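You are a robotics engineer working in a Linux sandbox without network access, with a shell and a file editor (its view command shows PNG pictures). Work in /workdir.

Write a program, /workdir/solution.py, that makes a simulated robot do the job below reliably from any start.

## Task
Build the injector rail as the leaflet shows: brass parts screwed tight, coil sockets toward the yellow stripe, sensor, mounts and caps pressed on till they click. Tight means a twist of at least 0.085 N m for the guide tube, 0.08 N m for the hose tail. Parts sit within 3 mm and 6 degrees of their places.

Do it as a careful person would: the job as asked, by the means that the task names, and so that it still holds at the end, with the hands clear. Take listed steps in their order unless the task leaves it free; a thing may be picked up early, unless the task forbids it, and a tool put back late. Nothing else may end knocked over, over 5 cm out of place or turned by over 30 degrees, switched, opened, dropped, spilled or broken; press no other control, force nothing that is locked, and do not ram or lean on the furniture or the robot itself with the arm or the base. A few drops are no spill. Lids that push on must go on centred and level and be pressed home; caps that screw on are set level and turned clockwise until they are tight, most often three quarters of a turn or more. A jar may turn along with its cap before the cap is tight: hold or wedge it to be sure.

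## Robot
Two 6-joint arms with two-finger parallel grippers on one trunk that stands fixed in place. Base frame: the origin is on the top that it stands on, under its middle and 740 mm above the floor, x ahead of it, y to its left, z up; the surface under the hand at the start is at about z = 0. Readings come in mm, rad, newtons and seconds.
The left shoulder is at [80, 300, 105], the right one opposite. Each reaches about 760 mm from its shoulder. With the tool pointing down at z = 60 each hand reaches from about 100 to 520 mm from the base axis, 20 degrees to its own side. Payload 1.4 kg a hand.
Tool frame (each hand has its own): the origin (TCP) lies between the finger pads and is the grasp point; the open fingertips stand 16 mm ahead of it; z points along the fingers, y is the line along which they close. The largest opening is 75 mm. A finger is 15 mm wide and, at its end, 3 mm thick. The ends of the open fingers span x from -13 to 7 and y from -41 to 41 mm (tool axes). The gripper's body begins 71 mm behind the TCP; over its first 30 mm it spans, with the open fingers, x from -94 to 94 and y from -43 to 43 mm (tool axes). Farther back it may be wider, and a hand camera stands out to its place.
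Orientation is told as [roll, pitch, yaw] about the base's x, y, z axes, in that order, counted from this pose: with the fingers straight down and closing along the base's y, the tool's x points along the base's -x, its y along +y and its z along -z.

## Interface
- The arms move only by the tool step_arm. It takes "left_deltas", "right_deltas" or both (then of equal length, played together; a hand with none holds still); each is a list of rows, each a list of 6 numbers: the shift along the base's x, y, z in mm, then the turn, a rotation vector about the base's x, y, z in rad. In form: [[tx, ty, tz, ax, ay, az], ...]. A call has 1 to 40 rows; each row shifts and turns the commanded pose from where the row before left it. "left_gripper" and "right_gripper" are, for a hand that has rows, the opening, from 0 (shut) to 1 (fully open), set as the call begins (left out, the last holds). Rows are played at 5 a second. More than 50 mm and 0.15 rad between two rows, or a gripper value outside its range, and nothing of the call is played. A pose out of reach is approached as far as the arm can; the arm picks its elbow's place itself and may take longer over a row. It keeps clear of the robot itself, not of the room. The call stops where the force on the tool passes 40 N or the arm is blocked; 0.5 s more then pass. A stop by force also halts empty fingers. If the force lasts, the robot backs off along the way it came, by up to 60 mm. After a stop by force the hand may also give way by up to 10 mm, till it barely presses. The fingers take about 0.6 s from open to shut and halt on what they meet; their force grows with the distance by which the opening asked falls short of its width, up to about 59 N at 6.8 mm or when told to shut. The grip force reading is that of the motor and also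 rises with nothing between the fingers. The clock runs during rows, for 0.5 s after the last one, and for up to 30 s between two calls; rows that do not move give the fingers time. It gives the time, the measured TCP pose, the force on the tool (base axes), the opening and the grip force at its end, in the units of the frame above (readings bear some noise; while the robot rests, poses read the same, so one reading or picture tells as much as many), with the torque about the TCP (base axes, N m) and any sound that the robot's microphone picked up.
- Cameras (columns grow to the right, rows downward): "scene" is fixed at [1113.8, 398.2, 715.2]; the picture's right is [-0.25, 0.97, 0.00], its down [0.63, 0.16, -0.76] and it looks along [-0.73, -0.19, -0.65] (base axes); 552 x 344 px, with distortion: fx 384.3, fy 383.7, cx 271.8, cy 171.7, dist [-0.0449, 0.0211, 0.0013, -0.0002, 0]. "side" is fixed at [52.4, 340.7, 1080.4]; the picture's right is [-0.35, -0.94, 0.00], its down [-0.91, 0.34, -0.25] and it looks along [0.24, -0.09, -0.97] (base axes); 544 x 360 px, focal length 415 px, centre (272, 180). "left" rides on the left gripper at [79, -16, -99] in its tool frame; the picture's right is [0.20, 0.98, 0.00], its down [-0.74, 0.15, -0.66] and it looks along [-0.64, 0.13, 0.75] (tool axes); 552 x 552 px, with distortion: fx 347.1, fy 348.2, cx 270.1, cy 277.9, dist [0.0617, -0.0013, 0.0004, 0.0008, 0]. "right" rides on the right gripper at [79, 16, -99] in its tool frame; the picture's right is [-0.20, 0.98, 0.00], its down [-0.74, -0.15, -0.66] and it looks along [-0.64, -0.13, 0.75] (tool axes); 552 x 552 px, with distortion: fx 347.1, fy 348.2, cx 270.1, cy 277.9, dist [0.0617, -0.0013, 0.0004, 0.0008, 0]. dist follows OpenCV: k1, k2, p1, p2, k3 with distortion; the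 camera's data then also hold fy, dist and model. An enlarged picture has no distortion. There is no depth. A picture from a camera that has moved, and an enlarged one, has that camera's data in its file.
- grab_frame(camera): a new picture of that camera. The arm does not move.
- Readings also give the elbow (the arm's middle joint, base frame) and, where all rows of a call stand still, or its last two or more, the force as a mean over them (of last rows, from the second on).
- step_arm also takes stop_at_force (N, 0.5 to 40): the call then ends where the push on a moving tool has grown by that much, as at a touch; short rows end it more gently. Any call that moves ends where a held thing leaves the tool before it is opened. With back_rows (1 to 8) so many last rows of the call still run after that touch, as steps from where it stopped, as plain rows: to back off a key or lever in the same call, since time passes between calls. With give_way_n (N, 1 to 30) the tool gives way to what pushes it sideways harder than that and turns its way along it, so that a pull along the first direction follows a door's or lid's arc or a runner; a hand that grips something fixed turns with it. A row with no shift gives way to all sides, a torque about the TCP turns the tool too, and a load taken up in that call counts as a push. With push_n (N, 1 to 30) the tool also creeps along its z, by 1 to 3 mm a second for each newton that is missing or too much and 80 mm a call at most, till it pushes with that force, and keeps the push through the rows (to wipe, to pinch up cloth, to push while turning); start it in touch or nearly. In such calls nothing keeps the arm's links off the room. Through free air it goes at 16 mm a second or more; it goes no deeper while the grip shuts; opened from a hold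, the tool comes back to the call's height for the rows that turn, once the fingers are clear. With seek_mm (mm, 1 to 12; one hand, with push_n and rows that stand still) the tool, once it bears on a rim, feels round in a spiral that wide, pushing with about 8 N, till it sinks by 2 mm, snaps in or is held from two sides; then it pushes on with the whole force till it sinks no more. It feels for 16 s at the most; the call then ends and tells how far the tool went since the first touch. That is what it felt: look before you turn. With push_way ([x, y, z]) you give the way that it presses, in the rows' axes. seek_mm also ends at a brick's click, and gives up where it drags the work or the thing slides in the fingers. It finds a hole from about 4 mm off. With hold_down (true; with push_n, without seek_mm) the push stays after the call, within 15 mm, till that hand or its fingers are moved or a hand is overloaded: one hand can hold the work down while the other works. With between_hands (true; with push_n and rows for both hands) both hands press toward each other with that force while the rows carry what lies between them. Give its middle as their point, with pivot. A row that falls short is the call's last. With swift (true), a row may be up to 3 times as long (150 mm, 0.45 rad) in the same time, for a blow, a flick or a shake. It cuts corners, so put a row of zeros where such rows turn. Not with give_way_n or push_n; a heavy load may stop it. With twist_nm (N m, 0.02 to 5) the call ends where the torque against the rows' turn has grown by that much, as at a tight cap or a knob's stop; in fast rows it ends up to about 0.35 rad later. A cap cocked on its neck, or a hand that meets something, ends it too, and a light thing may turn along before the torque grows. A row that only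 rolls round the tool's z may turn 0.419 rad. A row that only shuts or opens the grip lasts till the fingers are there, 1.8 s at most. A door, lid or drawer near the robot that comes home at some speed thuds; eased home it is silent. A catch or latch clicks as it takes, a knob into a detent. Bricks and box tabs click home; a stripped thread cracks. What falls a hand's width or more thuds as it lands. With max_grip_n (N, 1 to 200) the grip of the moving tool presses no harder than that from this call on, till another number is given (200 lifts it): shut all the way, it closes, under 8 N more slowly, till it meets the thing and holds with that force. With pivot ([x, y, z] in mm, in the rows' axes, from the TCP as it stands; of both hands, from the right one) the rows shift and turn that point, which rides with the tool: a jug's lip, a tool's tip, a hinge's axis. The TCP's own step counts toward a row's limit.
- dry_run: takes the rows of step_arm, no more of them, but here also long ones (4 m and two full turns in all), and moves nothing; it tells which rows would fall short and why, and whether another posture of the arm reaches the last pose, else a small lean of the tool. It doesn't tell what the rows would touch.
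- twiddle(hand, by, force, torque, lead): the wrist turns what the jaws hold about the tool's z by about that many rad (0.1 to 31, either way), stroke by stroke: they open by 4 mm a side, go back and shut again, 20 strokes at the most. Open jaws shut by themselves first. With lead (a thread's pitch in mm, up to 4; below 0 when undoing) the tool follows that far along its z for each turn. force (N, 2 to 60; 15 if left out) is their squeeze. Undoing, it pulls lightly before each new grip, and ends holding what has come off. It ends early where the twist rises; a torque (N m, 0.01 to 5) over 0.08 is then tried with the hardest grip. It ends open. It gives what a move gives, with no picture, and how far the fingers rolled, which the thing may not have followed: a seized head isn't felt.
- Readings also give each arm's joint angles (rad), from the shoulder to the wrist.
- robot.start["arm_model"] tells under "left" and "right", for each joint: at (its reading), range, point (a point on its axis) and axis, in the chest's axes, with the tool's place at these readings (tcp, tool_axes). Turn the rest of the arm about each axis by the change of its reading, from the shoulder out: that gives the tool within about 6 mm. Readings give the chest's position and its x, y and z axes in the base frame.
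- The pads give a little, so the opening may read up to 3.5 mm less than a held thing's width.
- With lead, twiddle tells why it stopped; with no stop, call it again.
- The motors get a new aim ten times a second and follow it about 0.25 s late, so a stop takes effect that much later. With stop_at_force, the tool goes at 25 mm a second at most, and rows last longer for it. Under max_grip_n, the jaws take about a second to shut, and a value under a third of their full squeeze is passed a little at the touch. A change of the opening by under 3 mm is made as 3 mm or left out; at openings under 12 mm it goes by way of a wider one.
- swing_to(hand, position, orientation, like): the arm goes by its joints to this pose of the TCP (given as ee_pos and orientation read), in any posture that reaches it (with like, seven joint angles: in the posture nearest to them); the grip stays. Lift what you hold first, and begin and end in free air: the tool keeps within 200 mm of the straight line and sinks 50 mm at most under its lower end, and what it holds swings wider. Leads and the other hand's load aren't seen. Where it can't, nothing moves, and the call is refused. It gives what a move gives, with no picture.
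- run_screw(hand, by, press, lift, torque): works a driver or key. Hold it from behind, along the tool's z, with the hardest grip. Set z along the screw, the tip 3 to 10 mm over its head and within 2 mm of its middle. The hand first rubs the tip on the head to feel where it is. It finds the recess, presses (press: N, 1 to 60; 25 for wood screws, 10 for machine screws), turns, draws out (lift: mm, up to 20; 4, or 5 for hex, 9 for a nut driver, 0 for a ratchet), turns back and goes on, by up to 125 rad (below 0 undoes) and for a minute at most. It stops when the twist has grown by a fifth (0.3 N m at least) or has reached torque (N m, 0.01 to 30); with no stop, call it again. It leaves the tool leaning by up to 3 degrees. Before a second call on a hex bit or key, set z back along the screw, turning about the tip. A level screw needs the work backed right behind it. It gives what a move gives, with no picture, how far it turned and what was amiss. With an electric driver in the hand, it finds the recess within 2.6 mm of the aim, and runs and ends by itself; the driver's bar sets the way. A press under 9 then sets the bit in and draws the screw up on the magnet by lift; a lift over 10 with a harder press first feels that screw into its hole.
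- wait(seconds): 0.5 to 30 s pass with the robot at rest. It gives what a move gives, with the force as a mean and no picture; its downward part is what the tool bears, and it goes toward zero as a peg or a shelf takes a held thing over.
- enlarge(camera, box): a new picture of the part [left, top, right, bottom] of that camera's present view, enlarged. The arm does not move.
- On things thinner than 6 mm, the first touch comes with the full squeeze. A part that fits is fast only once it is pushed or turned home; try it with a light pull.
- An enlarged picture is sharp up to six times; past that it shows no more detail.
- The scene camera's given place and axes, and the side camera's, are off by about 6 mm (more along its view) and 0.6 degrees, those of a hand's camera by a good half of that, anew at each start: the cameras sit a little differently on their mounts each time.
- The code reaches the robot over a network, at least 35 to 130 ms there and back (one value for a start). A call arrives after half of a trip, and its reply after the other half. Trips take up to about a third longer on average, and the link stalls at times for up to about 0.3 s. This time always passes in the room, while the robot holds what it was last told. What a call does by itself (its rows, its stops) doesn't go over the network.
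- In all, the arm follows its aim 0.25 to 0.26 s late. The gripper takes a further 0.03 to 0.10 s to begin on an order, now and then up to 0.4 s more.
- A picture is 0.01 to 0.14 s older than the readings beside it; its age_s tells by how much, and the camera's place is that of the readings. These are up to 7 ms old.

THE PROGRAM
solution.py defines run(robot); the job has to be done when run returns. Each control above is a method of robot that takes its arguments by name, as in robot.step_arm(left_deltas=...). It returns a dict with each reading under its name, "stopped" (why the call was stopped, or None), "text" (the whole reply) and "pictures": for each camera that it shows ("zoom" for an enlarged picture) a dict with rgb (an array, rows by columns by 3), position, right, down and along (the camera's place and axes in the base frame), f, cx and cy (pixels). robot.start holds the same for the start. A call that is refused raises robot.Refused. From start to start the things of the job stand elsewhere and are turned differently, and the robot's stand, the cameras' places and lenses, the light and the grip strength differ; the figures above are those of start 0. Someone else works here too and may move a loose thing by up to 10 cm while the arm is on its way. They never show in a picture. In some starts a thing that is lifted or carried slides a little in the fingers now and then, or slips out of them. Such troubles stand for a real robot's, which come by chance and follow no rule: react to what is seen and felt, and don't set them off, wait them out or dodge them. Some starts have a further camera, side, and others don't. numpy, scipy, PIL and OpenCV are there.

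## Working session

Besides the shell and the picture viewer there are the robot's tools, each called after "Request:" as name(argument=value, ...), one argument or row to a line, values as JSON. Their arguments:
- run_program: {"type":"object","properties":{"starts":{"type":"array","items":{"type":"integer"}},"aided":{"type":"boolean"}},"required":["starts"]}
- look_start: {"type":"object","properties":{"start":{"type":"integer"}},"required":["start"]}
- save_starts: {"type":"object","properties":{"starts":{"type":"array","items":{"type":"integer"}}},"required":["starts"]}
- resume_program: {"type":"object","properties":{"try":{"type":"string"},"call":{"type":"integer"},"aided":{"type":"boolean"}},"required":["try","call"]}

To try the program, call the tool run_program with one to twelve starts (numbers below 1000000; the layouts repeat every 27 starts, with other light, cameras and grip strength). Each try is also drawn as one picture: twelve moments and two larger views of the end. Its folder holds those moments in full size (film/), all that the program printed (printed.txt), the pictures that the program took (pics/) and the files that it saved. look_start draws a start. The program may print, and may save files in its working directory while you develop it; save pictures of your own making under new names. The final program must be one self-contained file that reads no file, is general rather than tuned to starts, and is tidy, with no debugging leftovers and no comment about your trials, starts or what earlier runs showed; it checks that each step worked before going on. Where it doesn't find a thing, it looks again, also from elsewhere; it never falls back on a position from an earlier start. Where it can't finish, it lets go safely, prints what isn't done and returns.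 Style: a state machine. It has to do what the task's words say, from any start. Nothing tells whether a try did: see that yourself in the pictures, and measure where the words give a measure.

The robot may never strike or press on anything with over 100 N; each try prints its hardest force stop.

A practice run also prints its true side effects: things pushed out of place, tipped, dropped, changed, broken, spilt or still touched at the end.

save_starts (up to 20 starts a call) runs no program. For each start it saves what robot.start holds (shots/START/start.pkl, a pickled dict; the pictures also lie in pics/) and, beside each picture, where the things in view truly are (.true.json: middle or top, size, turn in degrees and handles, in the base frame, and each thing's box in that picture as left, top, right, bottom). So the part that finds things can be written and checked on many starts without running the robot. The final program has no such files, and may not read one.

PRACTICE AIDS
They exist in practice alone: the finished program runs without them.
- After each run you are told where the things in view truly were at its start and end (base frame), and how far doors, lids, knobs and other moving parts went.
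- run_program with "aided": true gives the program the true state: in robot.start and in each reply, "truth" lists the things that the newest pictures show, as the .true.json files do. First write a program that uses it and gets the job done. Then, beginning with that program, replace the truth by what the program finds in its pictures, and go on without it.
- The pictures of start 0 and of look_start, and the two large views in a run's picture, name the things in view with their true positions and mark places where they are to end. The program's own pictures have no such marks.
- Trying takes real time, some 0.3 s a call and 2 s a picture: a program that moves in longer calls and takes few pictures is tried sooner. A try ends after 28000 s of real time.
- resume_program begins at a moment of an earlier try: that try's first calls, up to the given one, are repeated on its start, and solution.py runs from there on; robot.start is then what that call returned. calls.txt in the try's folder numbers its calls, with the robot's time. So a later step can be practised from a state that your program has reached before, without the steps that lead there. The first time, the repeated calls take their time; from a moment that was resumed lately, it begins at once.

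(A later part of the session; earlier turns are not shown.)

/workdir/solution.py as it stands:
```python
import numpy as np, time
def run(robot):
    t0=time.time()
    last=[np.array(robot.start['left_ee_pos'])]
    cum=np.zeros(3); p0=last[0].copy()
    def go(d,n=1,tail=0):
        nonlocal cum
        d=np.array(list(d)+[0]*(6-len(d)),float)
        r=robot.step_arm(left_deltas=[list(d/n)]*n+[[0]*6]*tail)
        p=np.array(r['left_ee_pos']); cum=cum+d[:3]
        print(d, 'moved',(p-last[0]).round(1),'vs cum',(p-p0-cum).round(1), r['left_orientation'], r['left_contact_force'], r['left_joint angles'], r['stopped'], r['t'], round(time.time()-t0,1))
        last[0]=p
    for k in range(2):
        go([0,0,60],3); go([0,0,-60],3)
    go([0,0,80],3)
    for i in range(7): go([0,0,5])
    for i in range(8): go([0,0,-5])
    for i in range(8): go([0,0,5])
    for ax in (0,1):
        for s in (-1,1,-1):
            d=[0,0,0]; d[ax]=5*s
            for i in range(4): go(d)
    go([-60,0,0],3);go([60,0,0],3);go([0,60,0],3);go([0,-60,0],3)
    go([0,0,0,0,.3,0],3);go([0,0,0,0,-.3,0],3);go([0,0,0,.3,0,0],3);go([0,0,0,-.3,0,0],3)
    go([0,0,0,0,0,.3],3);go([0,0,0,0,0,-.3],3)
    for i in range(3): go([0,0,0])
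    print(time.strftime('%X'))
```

```bash
cd /workdir; cat > dev/stats2.py <<'EOF'
import json,glob,pickle,numpy as np
from PIL import Image, ImageDraw
L={}
for s in range(29):
    th={}
    for f in glob.glob('shots/%d/pics/*.true.json'%s):
        for t in json.load(open(f))['things']:
            th[(t['name'],tuple(t['centre']))]=t
    L[s]=list(th.values())
pickle.dump(L,open('dev/layouts.pkl','wb'))
print(sorted(t['centre'] for t in L[0])[:4],sorted(t['centre'] for t in L[27])[:4])
for s in range(27):
    o=[]
    for t in L[s]:
        x,y,_=t['centre'];a=np.hypot(x-60,y-300);b=np.hypot(x-60,y+300)
        if a>560 or a<135 or t['tilt']==90: o.append('%s(%d,%d L%d R%d%s)'%(t['name'].split()[-1],x,y,a,b,' yaw%d'%t['yaw'] if t['tilt']>45 else ''))
    print(s,' '.join(o))
im=Image.new('RGB',(1300,900),'white');d=ImageDraw.Draw(im)
col={'plunger':'gray','injector coil':'red','guide tube':'orange','coil cap':'black','hose tail':'green'}
P=lambda x,y:(900-y,850-x)
for s in range(27):
    for t in L[s]:
        u,v=P(*t['centre'][:2]);d.ellipse([u-4,v-4,u+4,v+4],fill=col[t['name']])
for y in (300,-300):
    u,v=P(60,y)
    for r in (10,470,600): d.ellipse([u-r,v-r,u+r,v+r],outline='blue')
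im.save('/tmp/a.png')
EOF
python3 dev/stats2.py
```

```text
[[80.0, -22.0, 13.0], [173.0, 92.0, 14.0], [211.0, 366.0, 10.0], [266.0, 465.0, 10.0]] [[80.0, -22.0, 13.0], [173.0, 92.0, 14.0], [211.0, 366.0, 10.0], [266.0, 465.0, 10.0]]
0 plunger(476,-133 L600 R448) cap(352,-183 L564 R314) tube(653,457 L613 R961 yaw97)
1 cap(619,84 L599 R678) tube(540,611 L571 R1029 yaw98)
2 coil(577,670 L635 R1099) coil(491,707 L592 R1095) cap(189,262 L134 R576)
3 plunger(557,-221 L720 R503) coil(174,228 L134 R540) plunger(490,-128 L606 R463) plunger(769,-39 L785 R755) cap(714,-43 L738 R702) cap(687,147 L645 R770)
4 coil(634,704 L701 R1156) tube(347,786 L564 R1123 yaw-53)
5 coil(474,818 L663 R1192) tube(547,675 L614 R1089 yaw8)
6 plunger(515,-82 L594 R504) tube(635,578 L638 R1049 yaw-89) cap(457,-131 L585 R431)
7 plunger(512,-155 L641 R474)
8 coil(504,648 L564 R1046) cap(340,-218 L588 R291)
9 coil(421,825 L637 R1181)
10 coil(506,679 L585 R1075)
11 plunger(527,-144 L644 R492) tube(643,592 L652 R1065 yaw-178) tube(192,275 L134 R589 yaw30) cap(115,184 L128 R487)
12 tube(485,738 L610 R1121 yaw-163)
13 tube(571,800 L714 R1212 yaw32)
14 coil(167,358 L121 R666) tube(482,687 L572 R1073 yaw-59)
15 
16 tube(628,569 L628 R1038 yaw36) tube(175,253 L124 R564 yaw124)
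17 coil(161,365 L120 R672) cap(171,-254 L565 R120) cap(264,-249 L585 R210) cap(425,-179 L602 R384)
18 
19 plunger(551,-35 L594 R557) tube(536,727 L639 R1131 yaw-146) cap(604,27 L608 R634)
20 coil(268,820 L560 R1139)
21 coil(149,281 L91 R587)
22 plunger(90,-23 L324 R278 yaw-128) plunger(340,-195 L568 R299)
23 plunger(431,-130 L567 R408) coil(594,582 L603 R1031) plunger(589,39 L589 R628) tube(619,685 L678 R1132 yaw47) cap(545,-23 L582 R558)
24 coil(559,743 L667 R1156)
25 plunger(364,-250 L628 R308) tube(666,431 L619 R949 yaw51)
26 
```

View /tmp/a.png

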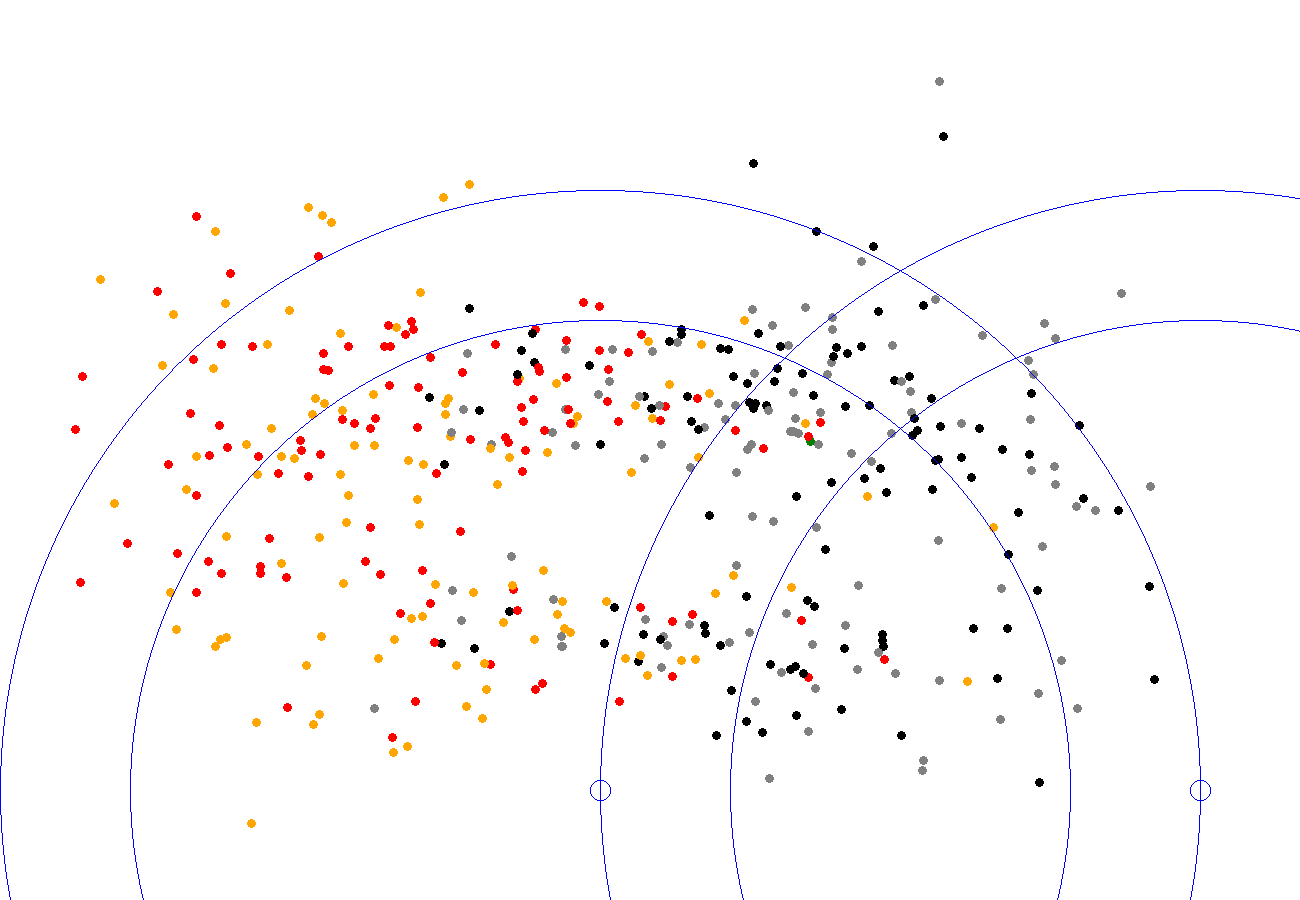

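```bash
cd /workdir; df -h . /tmp | cat; cat > dev/kin0.py <<'EOF'
import numpy as np, math, pickle, time
import cv2
from scipy.spatial.transform import Rotation as Rot

DOWN = np.diag([-1.0, 1.0, -1.0])
def rv(v): return cv2.Rodrigues(np.asarray(v, float).reshape(3))[0]
def logr(R): return Rot.from_matrix(R).as_rotvec()
def rx(a): c,s=math.cos(a),math.sin(a); return np.array([[1,0,0],[0,c,-s],[0,s,c]])
def ry(a): c,s=math.cos(a),math.sin(a); return np.array([[c,0,s],[0,1,0],[-s,0,c]])
def rz(a): c,s=math.cos(a),math.sin(a); return np.array([[c,-s,0],[s,c,0],[0,0,1]])
def pose(R, p):
    T=np.eye(4); T[:3,:3]=R; T[:3,3]=p; return T
def inv(T): return pose(T[:3,:3].T, -T[:3,:3].T@T[:3,3])
def read_pose(r, hand):
    a=r[hand+'_orientation']
    return pose(rz(a[2])@ry(a[1])@rx(a[0])@DOWN, r[hand+'_ee_pos'])
UP,FORE,BEND,WR=264.0,252.24,0.2402,74.0
TCPO=np.array([44.0,0,166.3])
LO=np.array([-2.58,-1.536,0.035,-1.536,-1.536,-2.059]); HI=np.array([2.58,2.059,3.054,1.536,1.536,2.059])
def base(hand): return np.array([60.0,300.0 if hand=='left' else -300.0,105.0])
def read_q(r,hand):
    j=r[hand+'_joint angles']; s=1 if hand=='left' else -1
    return np.array([-s*j[0],j[1],j[3],j[4],s*(j[5]-math.pi/2),-s*j[6]])
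def fk(q,hand):
    # q0 about +z; q4 about the link's x (pointing to the base when the tool is down), q5 about -tool z
    R1=rz(q[0]); S=base(hand)+R1@[20,0,0]
    E=S+R1@ry(q[1])@[0,0,UP]; P=E+R1@ry(q[1]+q[2]-BEND)@[0,0,FORE]
    R4=R1@ry(q[1]+q[2]+q[3]); W=P+R4@[0,0,WR]
    R=R4@rx(-q[4])@rz(-q[5])
    return pose(R,W+R@TCPO)
def ik(T,hand):
    R=T[:3,:3]; W=T[:3,3]-R@TCPO-base(hand)
    q0=math.atan2(W[1],W[0]); R1=rz(q0); A=R1.T@R; z=A[:,2]
    q4=math.asin(np.clip(z[1],-1,1)); phi=math.atan2(z[0],z[2])%(2*math.pi)
    B=(ry(phi)@rx(-q4)).T@A; q5=-math.atan2(B[1,0],B[0,0])
    r=math.hypot(W[0],W[1])-20-WR*math.sin(phi); h=W[2]-WR*math.cos(phi); d=math.hypot(r,h)
    c=(d*d-UP*UP-FORE*FORE)/(2*UP*FORE)
    if abs(c)>1: return None
    e=math.acos(c); q1=math.atan2(r,h)-math.atan2(FORE*math.sin(e),UP+FORE*c); q2=e+BEND
    return np.array([q0,q1,q2,phi-q1-q2,q4,q5])
def within(q,m=0.06): return q is not None and np.all(q>LO+m) and np.all(q<HI-m) and q[2]>BEND+0.25
def rows_between(Ts):
    rows=[]
    for A,B in zip(Ts[:-1],Ts[1:]):
        rows.append([float(x) for x in list(B[:3,3]-A[:3,3])+list(logr(B[:3,:3]@A[:3,:3].T))])
    return rows
def joint_path(q0,q1,hand,mm=35,rad=0.12):
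    n=1
    while True:
        Ts=[fk(q0+(q1-q0)*s,hand) for s in np.linspace(0,1,n+1)]
        rows=np.array(rows_between(Ts))
        if np.linalg.norm(rows[:,:3],axis=1).max()<mm and np.linalg.norm(rows[:,3:],axis=1).max()<rad: return Ts,rows.tolist()
        n+=1
def cam_in_tool(hand):
    s=1 if hand=='left' else -1
    R=np.array([[0.2*s,0.98,0],[-0.74,0.15*s,-0.66],[-0.64,0.13*s,0.75]]).T
    u,_,v=np.linalg.svd(R)
    return pose(u@v,[79,-16*s,-99])
EOF
cat > /tmp/t.py <<'EOF'
exec(open('/workdir/dev/kin0.py').read())
np.set_printoptions(precision=3,suppress=True,linewidth=160)
for s in (0,2,3):
    d=pickle.load(open('shots/%d/start.pkl'%s,'rb'))
    for h in ('left','right'):
        q=read_q(d,h);T=read_pose(d,h);F=fk(q,h)
        p=d['pictures'][h];C=pose(np.array([p['right'],p['down'],p['along']]).T,p['position'])
        X=inv(T)@C
        print(h,F[:3,3]-T[:3,3],logr(F[:3,:3]@T[:3,:3].T),ik(T,h)-q,X[:3,3],logr(X[:3,:3]))
d={'left_joint angles':[0.234, 0.108, 0.0, 1.59, 1.215, 1.906, 0.148],'left_orientation':[0.299, -0.274, -0.087],'left_ee_pos':[392.4,295.7,0]}
print(logr(fk(read_q(d,'left'),'left')[:3,:3]@read_pose(d,'left')[:3,:3].T),fk(read_q(d,'left'),'left')[:3,3])
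EOF
python3 /tmp/t.py
```

```text
Filesystem      Size  Used Avail Use% Mounted on
/dev/vda        252G  1.5G   80G   2% /
/dev/vda        252G  1.5G   80G   2% /
left [ 0.148  0.421 -0.269] [ 0.    0.   -0.01] [ 0.    -0.001  0.     0.    -0.     0.01 ] [ 78.45  -16.14  -98.164] [-0.6   -0.487  1.303]
right [-0.023 -0.698 -0.002] [0.001 0.002 0.02 ] [-0.    -0.002  0.003 -0.003 -0.    -0.02 ] [ 78.977  17.072 -98.78 ] [-0.514 -0.632  1.689]
left [ 68.421 -35.79   -0.357] [ 0.001 -0.042  2.164] [-0.001 -0.     0.001 -0.001 -0.    -2.163] [ 78.871 -15.62  -98.315] [-0.6   -0.489  1.304]
right [-0.263 -1.631 -0.394] [0.    0.002 0.028] [ 0.001 -0.001 -0.    -0.001  0.001 -0.029] [ 79.358  17.218 -98.522] [-0.514 -0.633  1.689]
left [ 3.668 17.922 -0.48 ] [-0.009  0.001 -0.419] [ 0.    -0.    -0.001  0.001 -0.001  0.419] [ 79.004 -15.747 -97.909] [-0.6   -0.487  1.304]
right [ 0.021 -0.905 -0.181] [ 0.001 -0.001  0.018] [ 0.001  0.001 -0.001  0.001 -0.001 -0.019] [ 79.414  17.041 -98.195] [-0.516 -0.631  1.688]
[ 0.084  0.079 -0.274] [374.27  287.626 163.087]
```

```bash
cd /workdir; sed -i 's/,-s\*j\[6\]\])/,s*j[6]])/' dev/kin0.py; python3 /tmp/t.py
cat > dev/exp_cal.py <<'EOF'
def run(robot):
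    rng=np.random.default_rng(1)
    r=robot.start; h='left'; log=[]
    X=cam_in_tool(h)
    def move(qt):
        nonlocal r
        q0=ik(read_pose(r,h),h)
        if q0 is None: q0=read_q(r,h)
        Ts,rows=joint_path(q0,qt,h)
        for i in range(0,len(rows),38):
            r=robot.step_arm(left_deltas=rows[i:i+38]+[[0]*6]*(i+38>=len(rows)),left_gripper=0.0)
        return r
    n=0; cur=read_q(r,h)
    while n<45:
        yaw=rng.uniform(-1.9,1.9); tilt=rng.uniform(-0.45,0.6); side=rng.uniform(-0.4,0.4)
        R=ry(-tilt)@rx(side)@rz(yaw)@DOWN
        tgt=np.array([330,300,20])+rng.uniform(-1,1,3)*[30,70,0]
        C=R@X[:3,:3]; dirn=C@np.array([rng.uniform(-.15,.15),rng.uniform(-.4,-.25),1]); dirn/=np.linalg.norm(dirn)
        cp=tgt-dirn*rng.uniform(170,300)
        T=pose(R,cp-R@X[:3,3]); q=ik(T,h)
        if not within(q) or T[2,3]<85 or T[0,3]>440 or cp[2]<120 or abs(q[0])>1.0: continue
        if np.hypot(cp[0]-60,cp[1]-300)<130: continue
        Ts,_=joint_path(cur,q,h)
        if min(t[2,3] for t in Ts)<80 or max(t[0,3] for t in Ts)>460: continue
        move(q); cur=q; n+=1
        p=robot.grab_frame(camera=h)['pictures'][h]
        log.append((dict((k,v) for k,v in r.items() if k!='pictures'),T,p))
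        print(n,(read_pose(r,h)[:3,3]-T[:3,3]).round(1),r['stopped'])
    pickle.dump(log,open('log.pkl','wb'))
EOF
cat dev/kin0.py dev/exp_cal.py > solution.py
```

```text
left [ 0.145 -0.019 -0.266] [ 0.  0. -0.] [ 0.    -0.001  0.     0.    -0.    -0.   ] [ 78.45  -16.14  -98.164] [-0.6   -0.487  1.303]
right [-0.029  0.182  0.003] [ 0.     0.002 -0.   ] [-0.    -0.002  0.003 -0.003 -0.     0.   ] [ 78.977  17.072 -98.78 ] [-0.514 -0.632  1.689]
left [-0.324  0.405  0.358] [ 0.001 -0.     0.   ] [-0.001 -0.     0.001 -0.001 -0.     0.001] [ 78.871 -15.62  -98.315] [-0.6   -0.489  1.304]
right [-0.269 -0.399 -0.392] [-0.001  0.002  0.   ] [ 0.001 -0.001 -0.    -0.001  0.001 -0.001] [ 79.358  17.218 -98.522] [-0.514 -0.633  1.689]
left [-0.101  0.057 -0.41 ] [ 0.001  0.001 -0.001] [ 0.    -0.    -0.001  0.001 -0.001  0.001] [ 79.004 -15.747 -97.909] [-0.6   -0.487  1.304]
right [ 0.015 -0.113 -0.178] [ 0.001 -0.001 -0.   ] [ 0.001  0.001 -0.001  0.001 -0.001 -0.001] [ 79.414  17.041 -98.195] [-0.516 -0.631  1.688]
[-0.    -0.001 -0.002] [372.369 275.482 158.929]
```

Request:
run_program(
  starts=[2,4,0],
)

```text
start 2: the program ran to its end; ended at 164 s after 90 calls; force stops 0; side effects: none; picture: runs/006_start2/film.png
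truly, at the start (base frame, mm): plunger middle [441.0, 335.0, 13.0], turned 180.0 degrees; injector coil middle [273.0, 614.0, 14.0], turned 104.0 degrees; plunger middle [231.0, 255.0, 13.0], turned 21.0 degrees; injector coil middle [577.0, 670.0, 14.0], turned 111.0 degrees; plunger middle [508.0, 223.0, 13.0], turned 58.0 degrees; injector coil middle [491.0, 707.0, 14.0], turned 95.0 degrees; plunger middle [285.0, 164.0, 17.0], turned -103.0 degrees; injector coil middle [143.0, 613.0, 14.0], turned -35.0 degrees; guide tube middle [392.0, 606.0, 10.0], turned -24.0 degrees; coil cap middle [442.0, 147.0, 8.0], turned -143.0 degrees; guide tube middle [472.0, 381.0, 10.0], turned -158.0 degrees; coil cap middle [189.0, 262.0, 8.0], turned 7.0 degrees; guide tube middle [218.0, 330.0, 10.0], turned 74.0 degrees; coil cap middle [202.0, 426.0, 8.0], turned 157.0 degrees; guide tube middle [456.0, 527.0, 10.0], turned -175.0 degrees; coil cap middle [497.0, 53.0, 8.0], turned 49.0 degrees
truly, at the end (base frame, mm): plunger middle [441.0, 335.0, 13.0], turned 180.0 degrees; injector coil middle [273.0, 614.0, 14.0], turned 104.0 degrees; plunger middle [231.0, 255.0, 13.0], turned 21.0 degrees; injector coil middle [577.0, 670.0, 14.0], turned 111.0 degrees; plunger middle [508.0, 223.0, 13.0], turned 58.0 degrees; injector coil middle [491.0, 707.0, 14.0], turned 95.0 degrees; plunger middle [285.0, 164.0, 17.0], turned -103.0 degrees; injector coil middle [143.0, 613.0, 14.0], turned -35.0 degrees; guide tube middle [392.0, 606.0, 10.0], turned -24.0 degrees; coil cap middle [442.0, 147.0, 8.0], turned -143.0 degrees; guide tube middle [472.0, 381.0, 10.0], turned -158.0 degrees; coil cap middle [189.0, 262.0, 8.0], turned 7.0 degrees; guide tube middle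 [218.0, 330.0, 10.0], turned 74.0 degrees; coil cap middle [202.0, 426.0, 8.0], turned 157.0 degrees; guide tube middle [456.0, 527.0, 10.0], turned -175.0 degrees; coil cap middle [497.0, 53.0, 8.0], turned 49.0 degrees
1 [-0.8  0.8 -0. ] None
2 [ 0.4 -0.4 -0.7] None
3 [-1.1 -0.4  1. ] None
4 [ 0.8  0.1 -0.1] None
5 [-0.1  0.2 -0.6] None
6 [0.3 0.3 0.6] None
7 [ 0.3 -1.1 -0.5] None
8 [ 0.1  1.1 -0.9] None
9 [-0.7  0.7  2.2] None
10 [ 0.6 -0.9 -0.6] None
11 [ 0.9  0.2 -0.4] None
12 [-0.   1.   0.8] None
13 [-0.8 -1.   0.1] None
14 [-0.1  0.7 -1.2] None
15 [-0.3 -0.7  0.9] None
16 [ 0.1 -0.3  0. ] None
17 [ 0.3 -0.5 -0.2] None
18 [-0.   0.8  0.2] None
19 [-0.8 -0.   0.3] None
20 [ 1.1 -1.3  0.8] None
21 [-0.5  1.4 -1.5] None
22 [ 0.6 -0.4  0.3] None
23 [-1.2 -0.2 -0.9] None
24 [-0.3  0.1  1.5] None
25 [ 1.3  0.3 -0.2] None
26 [-1.   0.3  0.2] None
27 [ 0.9 -0.3 -2.7] None
28 [-1.  -0.2  2.6] None
29 [ 0.1 -0.4 -0.6] None
30 [ 1.2  0.7 -1.5] None
31 [-1.8 -1.3  2.5] None
32 [-0.2  0.9 -2.1] None
33 [1.8 0.2 0.8] None
34 [-2.  -0.4 -0. ] None
35 [0.5 0.3 1.2] None
36 [0.1 0.9 0.3] None
37 [ 0.3 -1.4 -0.3] None
38 [0.1 1.3 1.4] None
39 [ 0.1 -1.2 -1.9] None
40 [-0.4  0.9  0.2] None
41 [1.  0.3 1. ] None
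42 [ 0.5 -2.3 -0.6] None
43 [-1.8  0.9 -0.3] None
44 [0.1 1.4 0.9] None
45 [ 0.7 -0.9 -2.4] None

start 4: the program ran to its end; ended at 166 s after 90 calls; force stops 0; side effects: none; picture: runs/006_start4/film.png
truly, at the start (base frame, mm): plunger middle [406.0, 409.0, 13.0], turned -42.0 degrees; injector coil middle [394.0, 642.0, 14.0], turned -122.0 degrees; plunger middle [230.0, 439.0, 13.0], turned 29.0 degrees; injector coil middle [437.0, 710.0, 14.0], turned -54.0 degrees; plunger middle [323.0, 84.0, 13.0], turned 116.0 degrees; injector coil middle [481.0, 577.0, 14.0], turned 161.0 degrees; plunger middle [383.0, 210.0, 13.0], turned 146.0 degrees; injector coil middle [634.0, 704.0, 14.0], turned 34.0 degrees; guide tube middle [427.0, 327.0, 10.0], turned -39.0 degrees; coil cap middle [386.0, 456.0, 8.0], turned -141.0 degrees; guide tube middle [347.0, 786.0, 10.0], turned -53.0 degrees; coil cap middle [485.0, 311.0, 8.0], turned -3.0 degrees; guide tube middle [258.0, 730.0, 10.0], turned 106.0 degrees; coil cap middle [335.0, 191.0, 8.0], turned 21.0 degrees; guide tube middle [452.0, 452.0, 10.0], turned 175.0 degrees; coil cap middle [454.0, 213.0, 8.0], turned -15.0 degrees
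truly, at the end (base frame, mm): plunger middle [406.0, 409.0, 13.0], turned -42.0 degrees; injector coil middle [394.0, 642.0, 14.0], turned -122.0 degrees; plunger middle [230.0, 439.0, 13.0], turned 29.0 degrees; injector coil middle [437.0, 710.0, 14.0], turned -54.0 degrees; plunger middle [323.0, 84.0, 13.0], turned 116.0 degrees; injector coil middle [481.0, 577.0, 14.0], turned 161.0 degrees; plunger middle [383.0, 210.0, 13.0], turned 146.0 degrees; injector coil middle [634.0, 704.0, 14.0], turned 34.0 degrees; guide tube middle [427.0, 327.0, 10.0], turned -39.0 degrees; coil cap middle [386.0, 456.0, 8.0], turned -141.0 degrees; guide tube middle [347.0, 786.0, 10.0], turned -53.0 degrees; coil cap middle [485.0, 311.0, 8.0], turned -3.0 degrees; guide tube middle [258.0, 730.0, 10.0], turned 106.0 degrees; coil cap middle [335.0, 191.0, 8.0], turned 21.0 degrees; guide tube middle [452.0, 452.0, 10.0], turned 175.0 degrees; coil cap middle [454.0, 213.0, 8.0], turned -15.0 degrees
1 [-1.2  1.9 -0.2] None
2 [ 0.9 -1.7 -1.7] None
3 [ 0.  -0.3  1.2] None
4 [1.7 0.6 0.7] None
5 [-1.   0.6  1.2] None
6 [-0.4 -0.2 -1.5] None
7 [ 0.2 -1.7  0.6] None
8 [-0.5  1.4 -1.1] None
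9 [ 0.8 -0.9  1.3] None
10 [-0.5  0.8 -0.6] None
11 [ 1.1 -0.3  2.4] None
12 [ 0.6  4.1 -0.9] None
13 [-4.6 -3.9 -0.6] None
14 [ 3.  -0.  -0.8] None
15 [-0.3 -0.3 -0.2] None
16 [-0.3  1.2 -0.7] None
17 [ 0.4 -0.8  1.1] None
18 [ 0.5  0.4 -1.1] None
19 [-1.3  0.8  2.4] None
20 [ 2.5 -1.5 -2.1] None
21 [-1.9  2.  -0.4] None
22 [ 2.1 -1.4  2.4] None
23 [-1.6 -2.  -1.3] None
24 [-0.7  2.1  0.1] None
25 [ 0.4 -1.2 -1.2] None
26 [-1.3 -0.  -0.4] None
27 [ 2.   1.4 -1.2] None
28 [-0.4  0.3  3. ] None
29 [ 1.1 -0.9 -1.3] None
30 [-0.5  1.5 -0.6] None
31 [-0.6 -2.5  0.8] None
32 [-0.4  3.  -2.3] None
33 [ 1.9 -1.8  1.8] None
34 [-2.8  0.8  1.8] None
35 [ 1.7 -0.9 -0.2] None
36 [-1.2  1.6 -1.1] None
37 [ 0.3 -1.5  1.8] None
38 [ 1.1 -2.  -0.1] None
39 [-0.1  2.9 -0.4] None
40 [ 0.1 -1.  -0.9] None
41 [-0.2  1.1  1.3] None
42 [ 1.1 -2.6 -3. ] None
43 [0.3 1.7 1.6] None
44 [ 0.3 -1.1  1.5] None
45 [-0.7  1.  -1.6] None

start 0: the program ran to its end; ended at 168 s after 90 calls; force stops 0; side effects: none; picture: runs/006_start0/film.png
truly, at the start (base frame, mm): plunger middle [505.0, 112.0, 13.0], turned -59.0 degrees; injector coil middle [173.0, 92.0, 14.0], turned 153.0 degrees; plunger middle [476.0, -133.0, 13.0], turned -12.0 degrees; injector coil middle [428.0, 80.0, 14.0], turned 104.0 degrees; plunger middle [406.0, 149.0, 13.0], turned 46.0 degrees; injector coil middle [379.0, 378.0, 14.0], turned 15.0 degrees; plunger middle [80.0, -22.0, 13.0], turned -127.0 degrees; injector coil middle [444.0, 235.0, 14.0], turned -154.0 degrees; guide tube middle [351.0, 483.0, 10.0], turned -8.0 degrees; coil cap middle [352.0, -183.0, 8.0], turned -120.0 degrees; guide tube middle [266.0, 465.0, 10.0], turned -32.0 degrees; coil cap middle [445.0, 134.0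, 8.0], turned -98.0 degrees; guide tube middle [653.0, 457.0, 10.0], turned 97.0 degrees; coil cap middle [415.0, -12.0, 8.0], turned 142.0 degrees; guide tube middle [211.0, 366.0, 10.0], turned -71.0 degrees; coil cap middle [470.0, 6.0, 8.0], turned 173.0 degrees
truly, at the end (base frame, mm): plunger middle [505.0, 112.0, 13.0], turned -59.0 degrees; injector coil middle [173.0, 92.0, 14.0], turned 153.0 degrees; plunger middle [476.0, -133.0, 13.0], turned -12.0 degrees; injector coil middle [428.0, 80.0, 14.0], turned 104.0 degrees; plunger middle [406.0, 149.0, 13.0], turned 46.0 degrees; injector coil middle [379.0, 378.0, 14.0], turned 15.0 degrees; plunger middle [80.0, -22.0, 13.0], turned -127.0 degrees; injector coil middle [444.0, 235.0, 14.0], turned -154.0 degrees; guide tube middle [351.0, 483.0, 10.0], turned -8.0 degrees; coil cap middle [352.0, -183.0, 8.0], turned -120.0 degrees; guide tube middle [266.0, 465.0, 10.0], turned -32.0 degrees; coil cap middle [445.0, 134.0, 8.0], turned -98.0 degrees; guide tube middle [653.0, 457.0, 10.0], turned 97.0 degrees; coil cap middle [415.0, -12.0, 8.0], turned 142.0 degrees; guide tube middle [211.0, 366.0, 10.0], turned -71.0 degrees; coil cap middle [470.0, 6.0, 8.0], turned 173.0 degrees
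1 [-0.7 -0.1  0.1] None
2 [ 0.8 -0.5 -1.1] None
3 [-1.5  0.5  1.1] None
4 [ 1.1 -0.5  0.7] None
5 [-0.3 -0.5 -1.3] None
6 [0.6 1.5 1.1] None
7 [-1.3 -1.8 -0.6] None
8 [ 1.6 -0.2 -1.1] None
9 [-0.9  1.4  2. ] None
10 [-0.4 -0.4 -0.6] None
11 [ 1.9 -0.1  0.8] None
12 [-1.6  0.2  0.3] None
13 [ 0.2  2.5 -1.7] None
14 [-0.4 -2.2 -0.2] None
15 [-0.2  0.5  0.5] None
16 [ 1.2 -1.  -0.8] None
17 [-0.3  1.2  2. ] None
18 [-0.6 -0.4 -1.4] None
19 [0.2 0.1 0.5] None
20 [-0.  -1.6  0.1] None
21 [ 0.5  1.7 -0.6] None
22 [ 2.3 -0.9  1.3] None
23 [-3.7  0.4 -1.2] None
24 [0.7 1.7 0.7] None
25 [ 0.  -1.7 -1.8] None
26 [-0.1  0.5  0.5] None
27 [ 0.2  0.6 -1.5] None
28 [-0.5 -2.   2.2] None
29 [ 0.1  0.8 -0.3] None
30 [ 1.9  1.2 -2.3] None
31 [-2.  -1.3  3.1] None
32 [ 1.4  0.8 -2.6] None
33 [-0.7 -0.4  1.2] None
34 [-0.2 -1.1 -0. ] None
35 [0.6 0.7 1. ] None
36 [-1.6 -0.5 -0.3] None
37 [ 0.7  1.6 -0.2] None
38 [ 0.3 -1.3  1. ] None
39 [ 0.5 -0.4 -2.3] None
40 [0.2 0.8 1.6] None
41 [-0.4  0.1  0.4] None
42 [ 2.4 -2.3 -0.3] None
43 [-0.5  2.9 -1.4] None
44 [-0.6 -0.2  1.6] None
45 [ 0.1 -0.9 -3.4] None
```

```bash
cd /workdir; ls runs/006_start2 | head; python3 -c "
import pickle,numpy as np,cv2
L=pickle.load(open('runs/006_start2/log.pkl','rb'))
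ims=[l[2]['rgb'] for l in L[:9]]
W=np.vstack([np.hstack(ims[i*3:i*3+3]) for i in range(3)])
cv2.imwrite('/tmp/a.png',W[...,::-1])
"
```

```text
calls.txt
film
film.png
log.pkl
pics
printed.txt
solution.py
```

View /tmp/a.png

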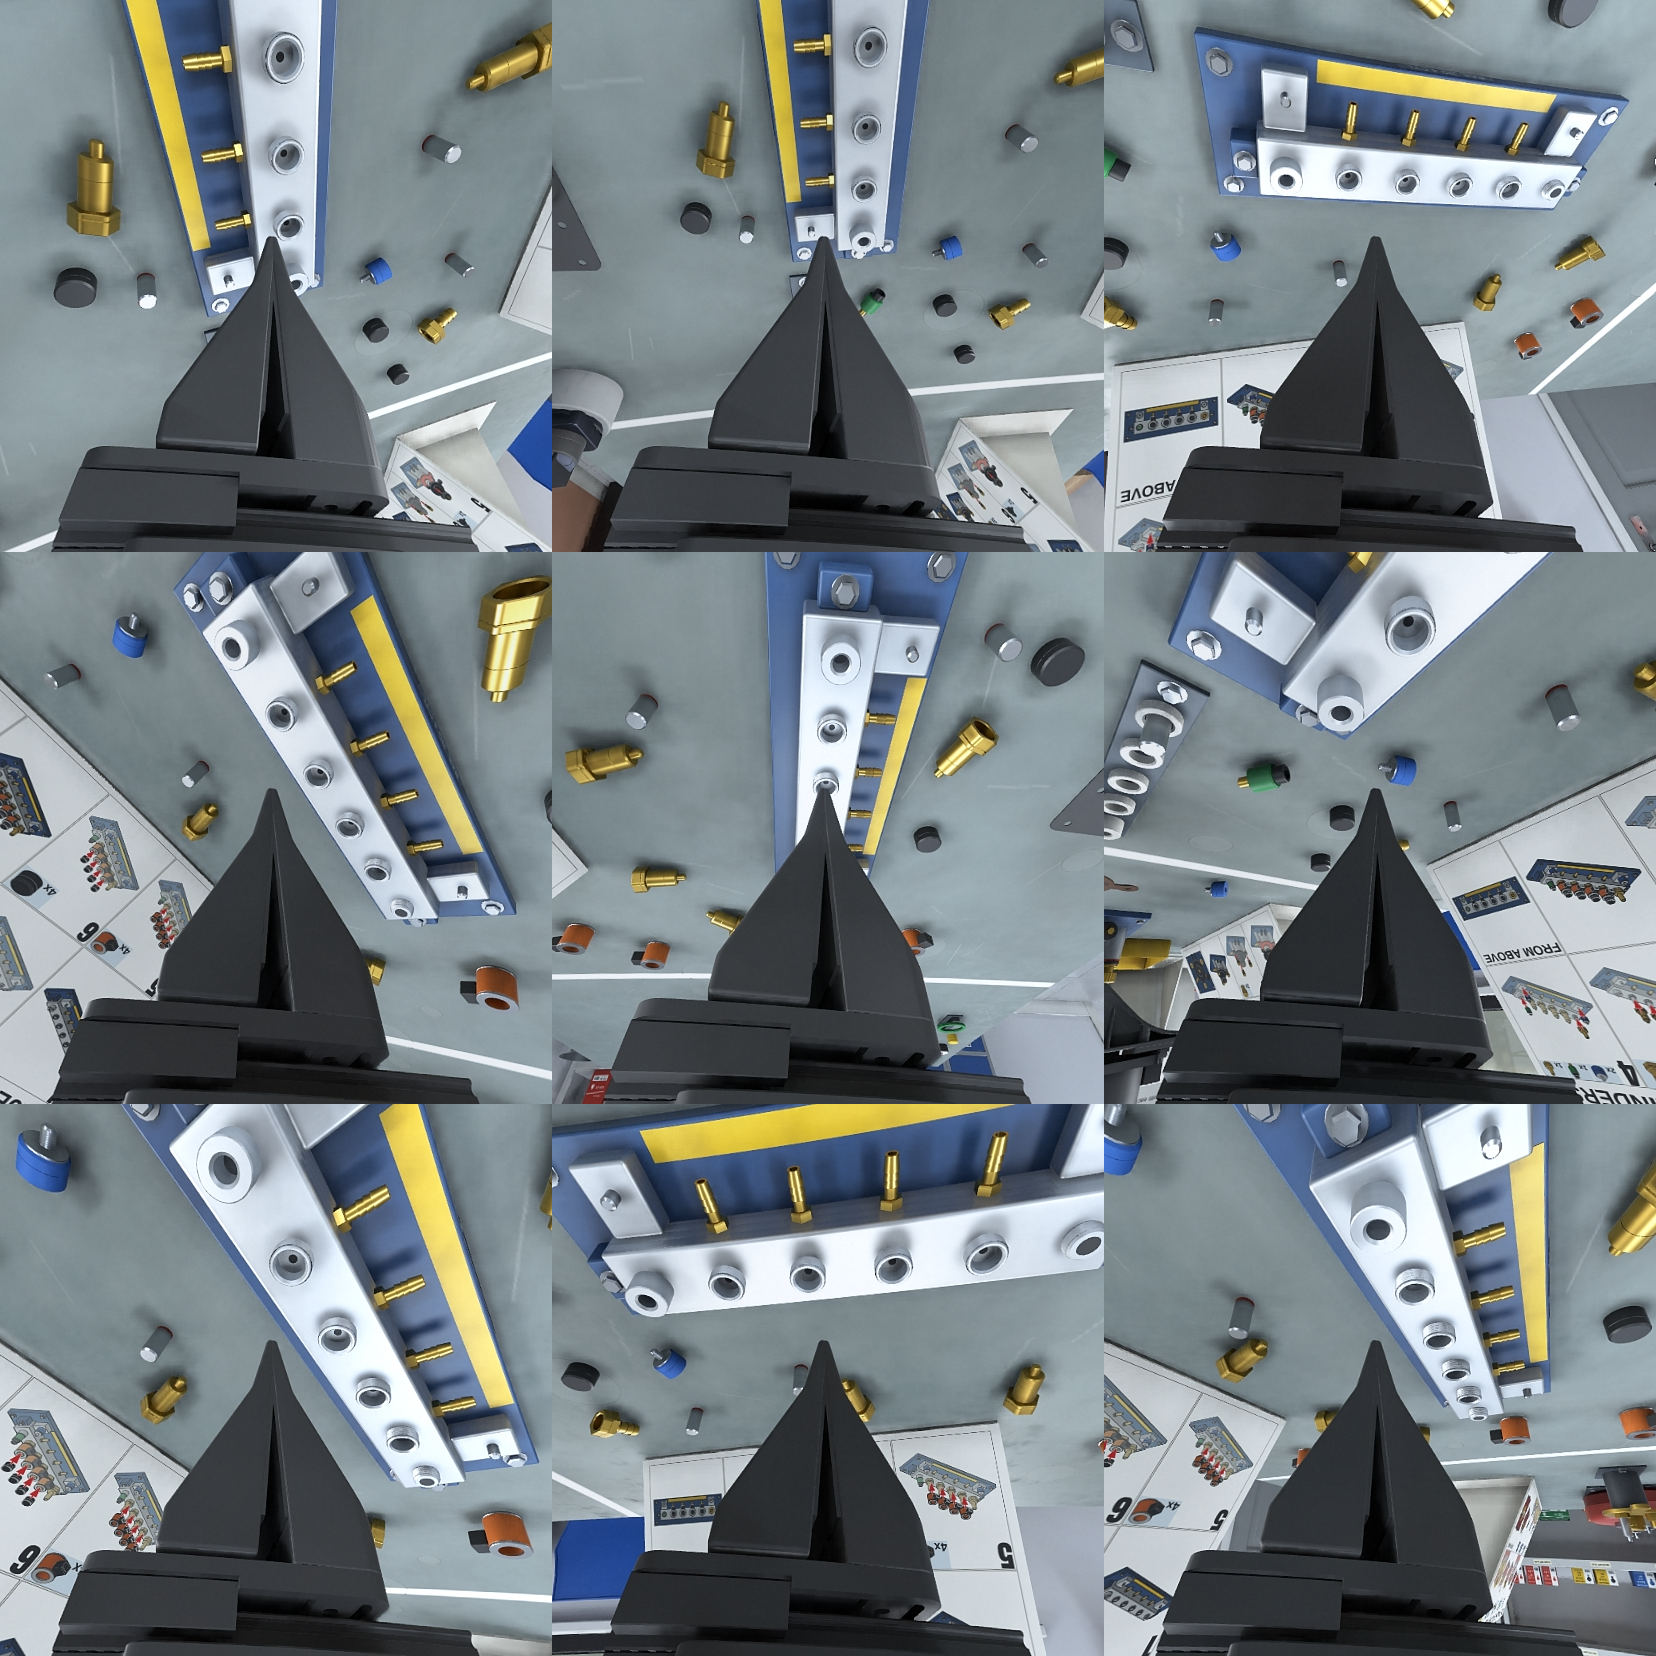

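```bash
cd /workdir; cat > /tmp/t.py <<'EOF'
exec(open('/workdir/dev/kin0.py').read())
import json
np.set_printoptions(precision=1,suppress=True,linewidth=160)
c=json.load(open('runs/003_start2/pics/006_zoom.json'));print(c)
def un(u,v,z):
    u/=1.5;v/=1.5
    d=np.array(c['along'])+np.array(c['right'])*(u-c['cx'])/c['f']+np.array(c['down'])*(v-c['cy'])/c['f']
    p=np.array(c['position']);return p+d*(z-p[2])/d[2]
P=np.array([un(*p,6) for p in [(122,249),(675,171),(700,350),(141,428)]]);print(P)
o=P.mean(0);ey=(P[0]+P[3]-P[1]-P[2]);ey/=np.linalg.norm(ey);ex=np.cross(ey,[0,0,1]);print(o,np.degrees(np.arctan2(ex[1],ex[0])))
def L(n,pts,z): print(n,[np.round([(un(*p,z)-o)@ex,(un(*p,z)-o)@ey],1).tolist() for p in pts])
L('plate',[(122,249),(675,171),(700,350),(141,428)],6)
L('stripe',[(259,388),(577,343),(579,365),(261,410)],6)
L('bar',[(169,269),(625,205),(634,276),(176,341)],38)
L('seats',[(200,298),(279,287),(358,276),(438,264),(518,253),(595,240)],46)
L('blocks',[(190,346),(240,339),(246,399),(196,407),(581,291),(629,285),(635,342),(587,350)],24)
L('pegs',[(214,378),(608,321)],30)
L('bolts',[(141,264),(656,190),(676,330),(157,406)],9)
L('bolts2',[(158,309),(645,240)],18)
L('nozz',[(293,370),(373,359),(452,347),(531,336)],24)
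LL=pickle.load(open('runs/006_start2/log.pkl','rb'))
ims=[cv2.resize(LL[i][2]['rgb'][:400],None,fx=1.5,fy=1.5,interpolation=cv2.INTER_CUBIC) for i in (10,12,14,16,18,20)]
cv2.imwrite('/tmp/a.png',np.vstack([np.hstack(ims[i*2:i*2+2]) for i in range(3)])[...,::-1])
EOF
python3 /tmp/t.py
```

```text
{'position': [106.5, 205.1, 1206.6], 'right': [-0.0374, -0.9993, 0.0], 'down': [-0.9861, 0.0369, -0.1622], 'along': [0.1621, -0.0061, -0.9868], 'f': 1510.5, 'cx': 491.3, 'cy': 196.4, 'age_s': 0.104}
[[341.  527.8   6. ]
 [372.8 228.7   6. ]
 [274.5 218.5   6. ]
 [243.7 517.1   6. ]]
[308. 373.   6.] 5.973253702046703
plate [[48.9, 150.5], [49.4, -150.3], [-49.4, -150.2], [-48.9, 150.0]]
stripe [[-36.5, 85.5], [-36.4, -85.5], [-48.3, -85.0], [-48.4, 85.7]]
bar [[27.7, 119.3], [27.9, -121.7], [-10.3, -121.3], [-10.7, 119.5]]
seats [[8.6, 103.1], [8.5, 61.9], [8.5, 20.6], [8.9, -21.3], [8.8, -63.3], [10.0, -103.9]]
blocks [[-11.9, 115.7], [-11.9, 89.2], [-44.0, 89.4], [-44.5, 115.9], [-11.9, -92.1], [-12.3, -117.7], [-42.9, -116.8], [-43.6, -91.2]]
pegs [[-31.6, 103.6], [-30.8, -104.4]]
bolts [[38.7, 140.5], [39.8, -138.7], [-37.4, -138.9], [-38.9, 139.6]]
bolts2 [[11.3, 131.8], [11.7, -129.3]]
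nozz [[-32.2, 63.3], [-32.4, 21.0], [-31.9, -21.0], [-32.0, -62.9]]
```

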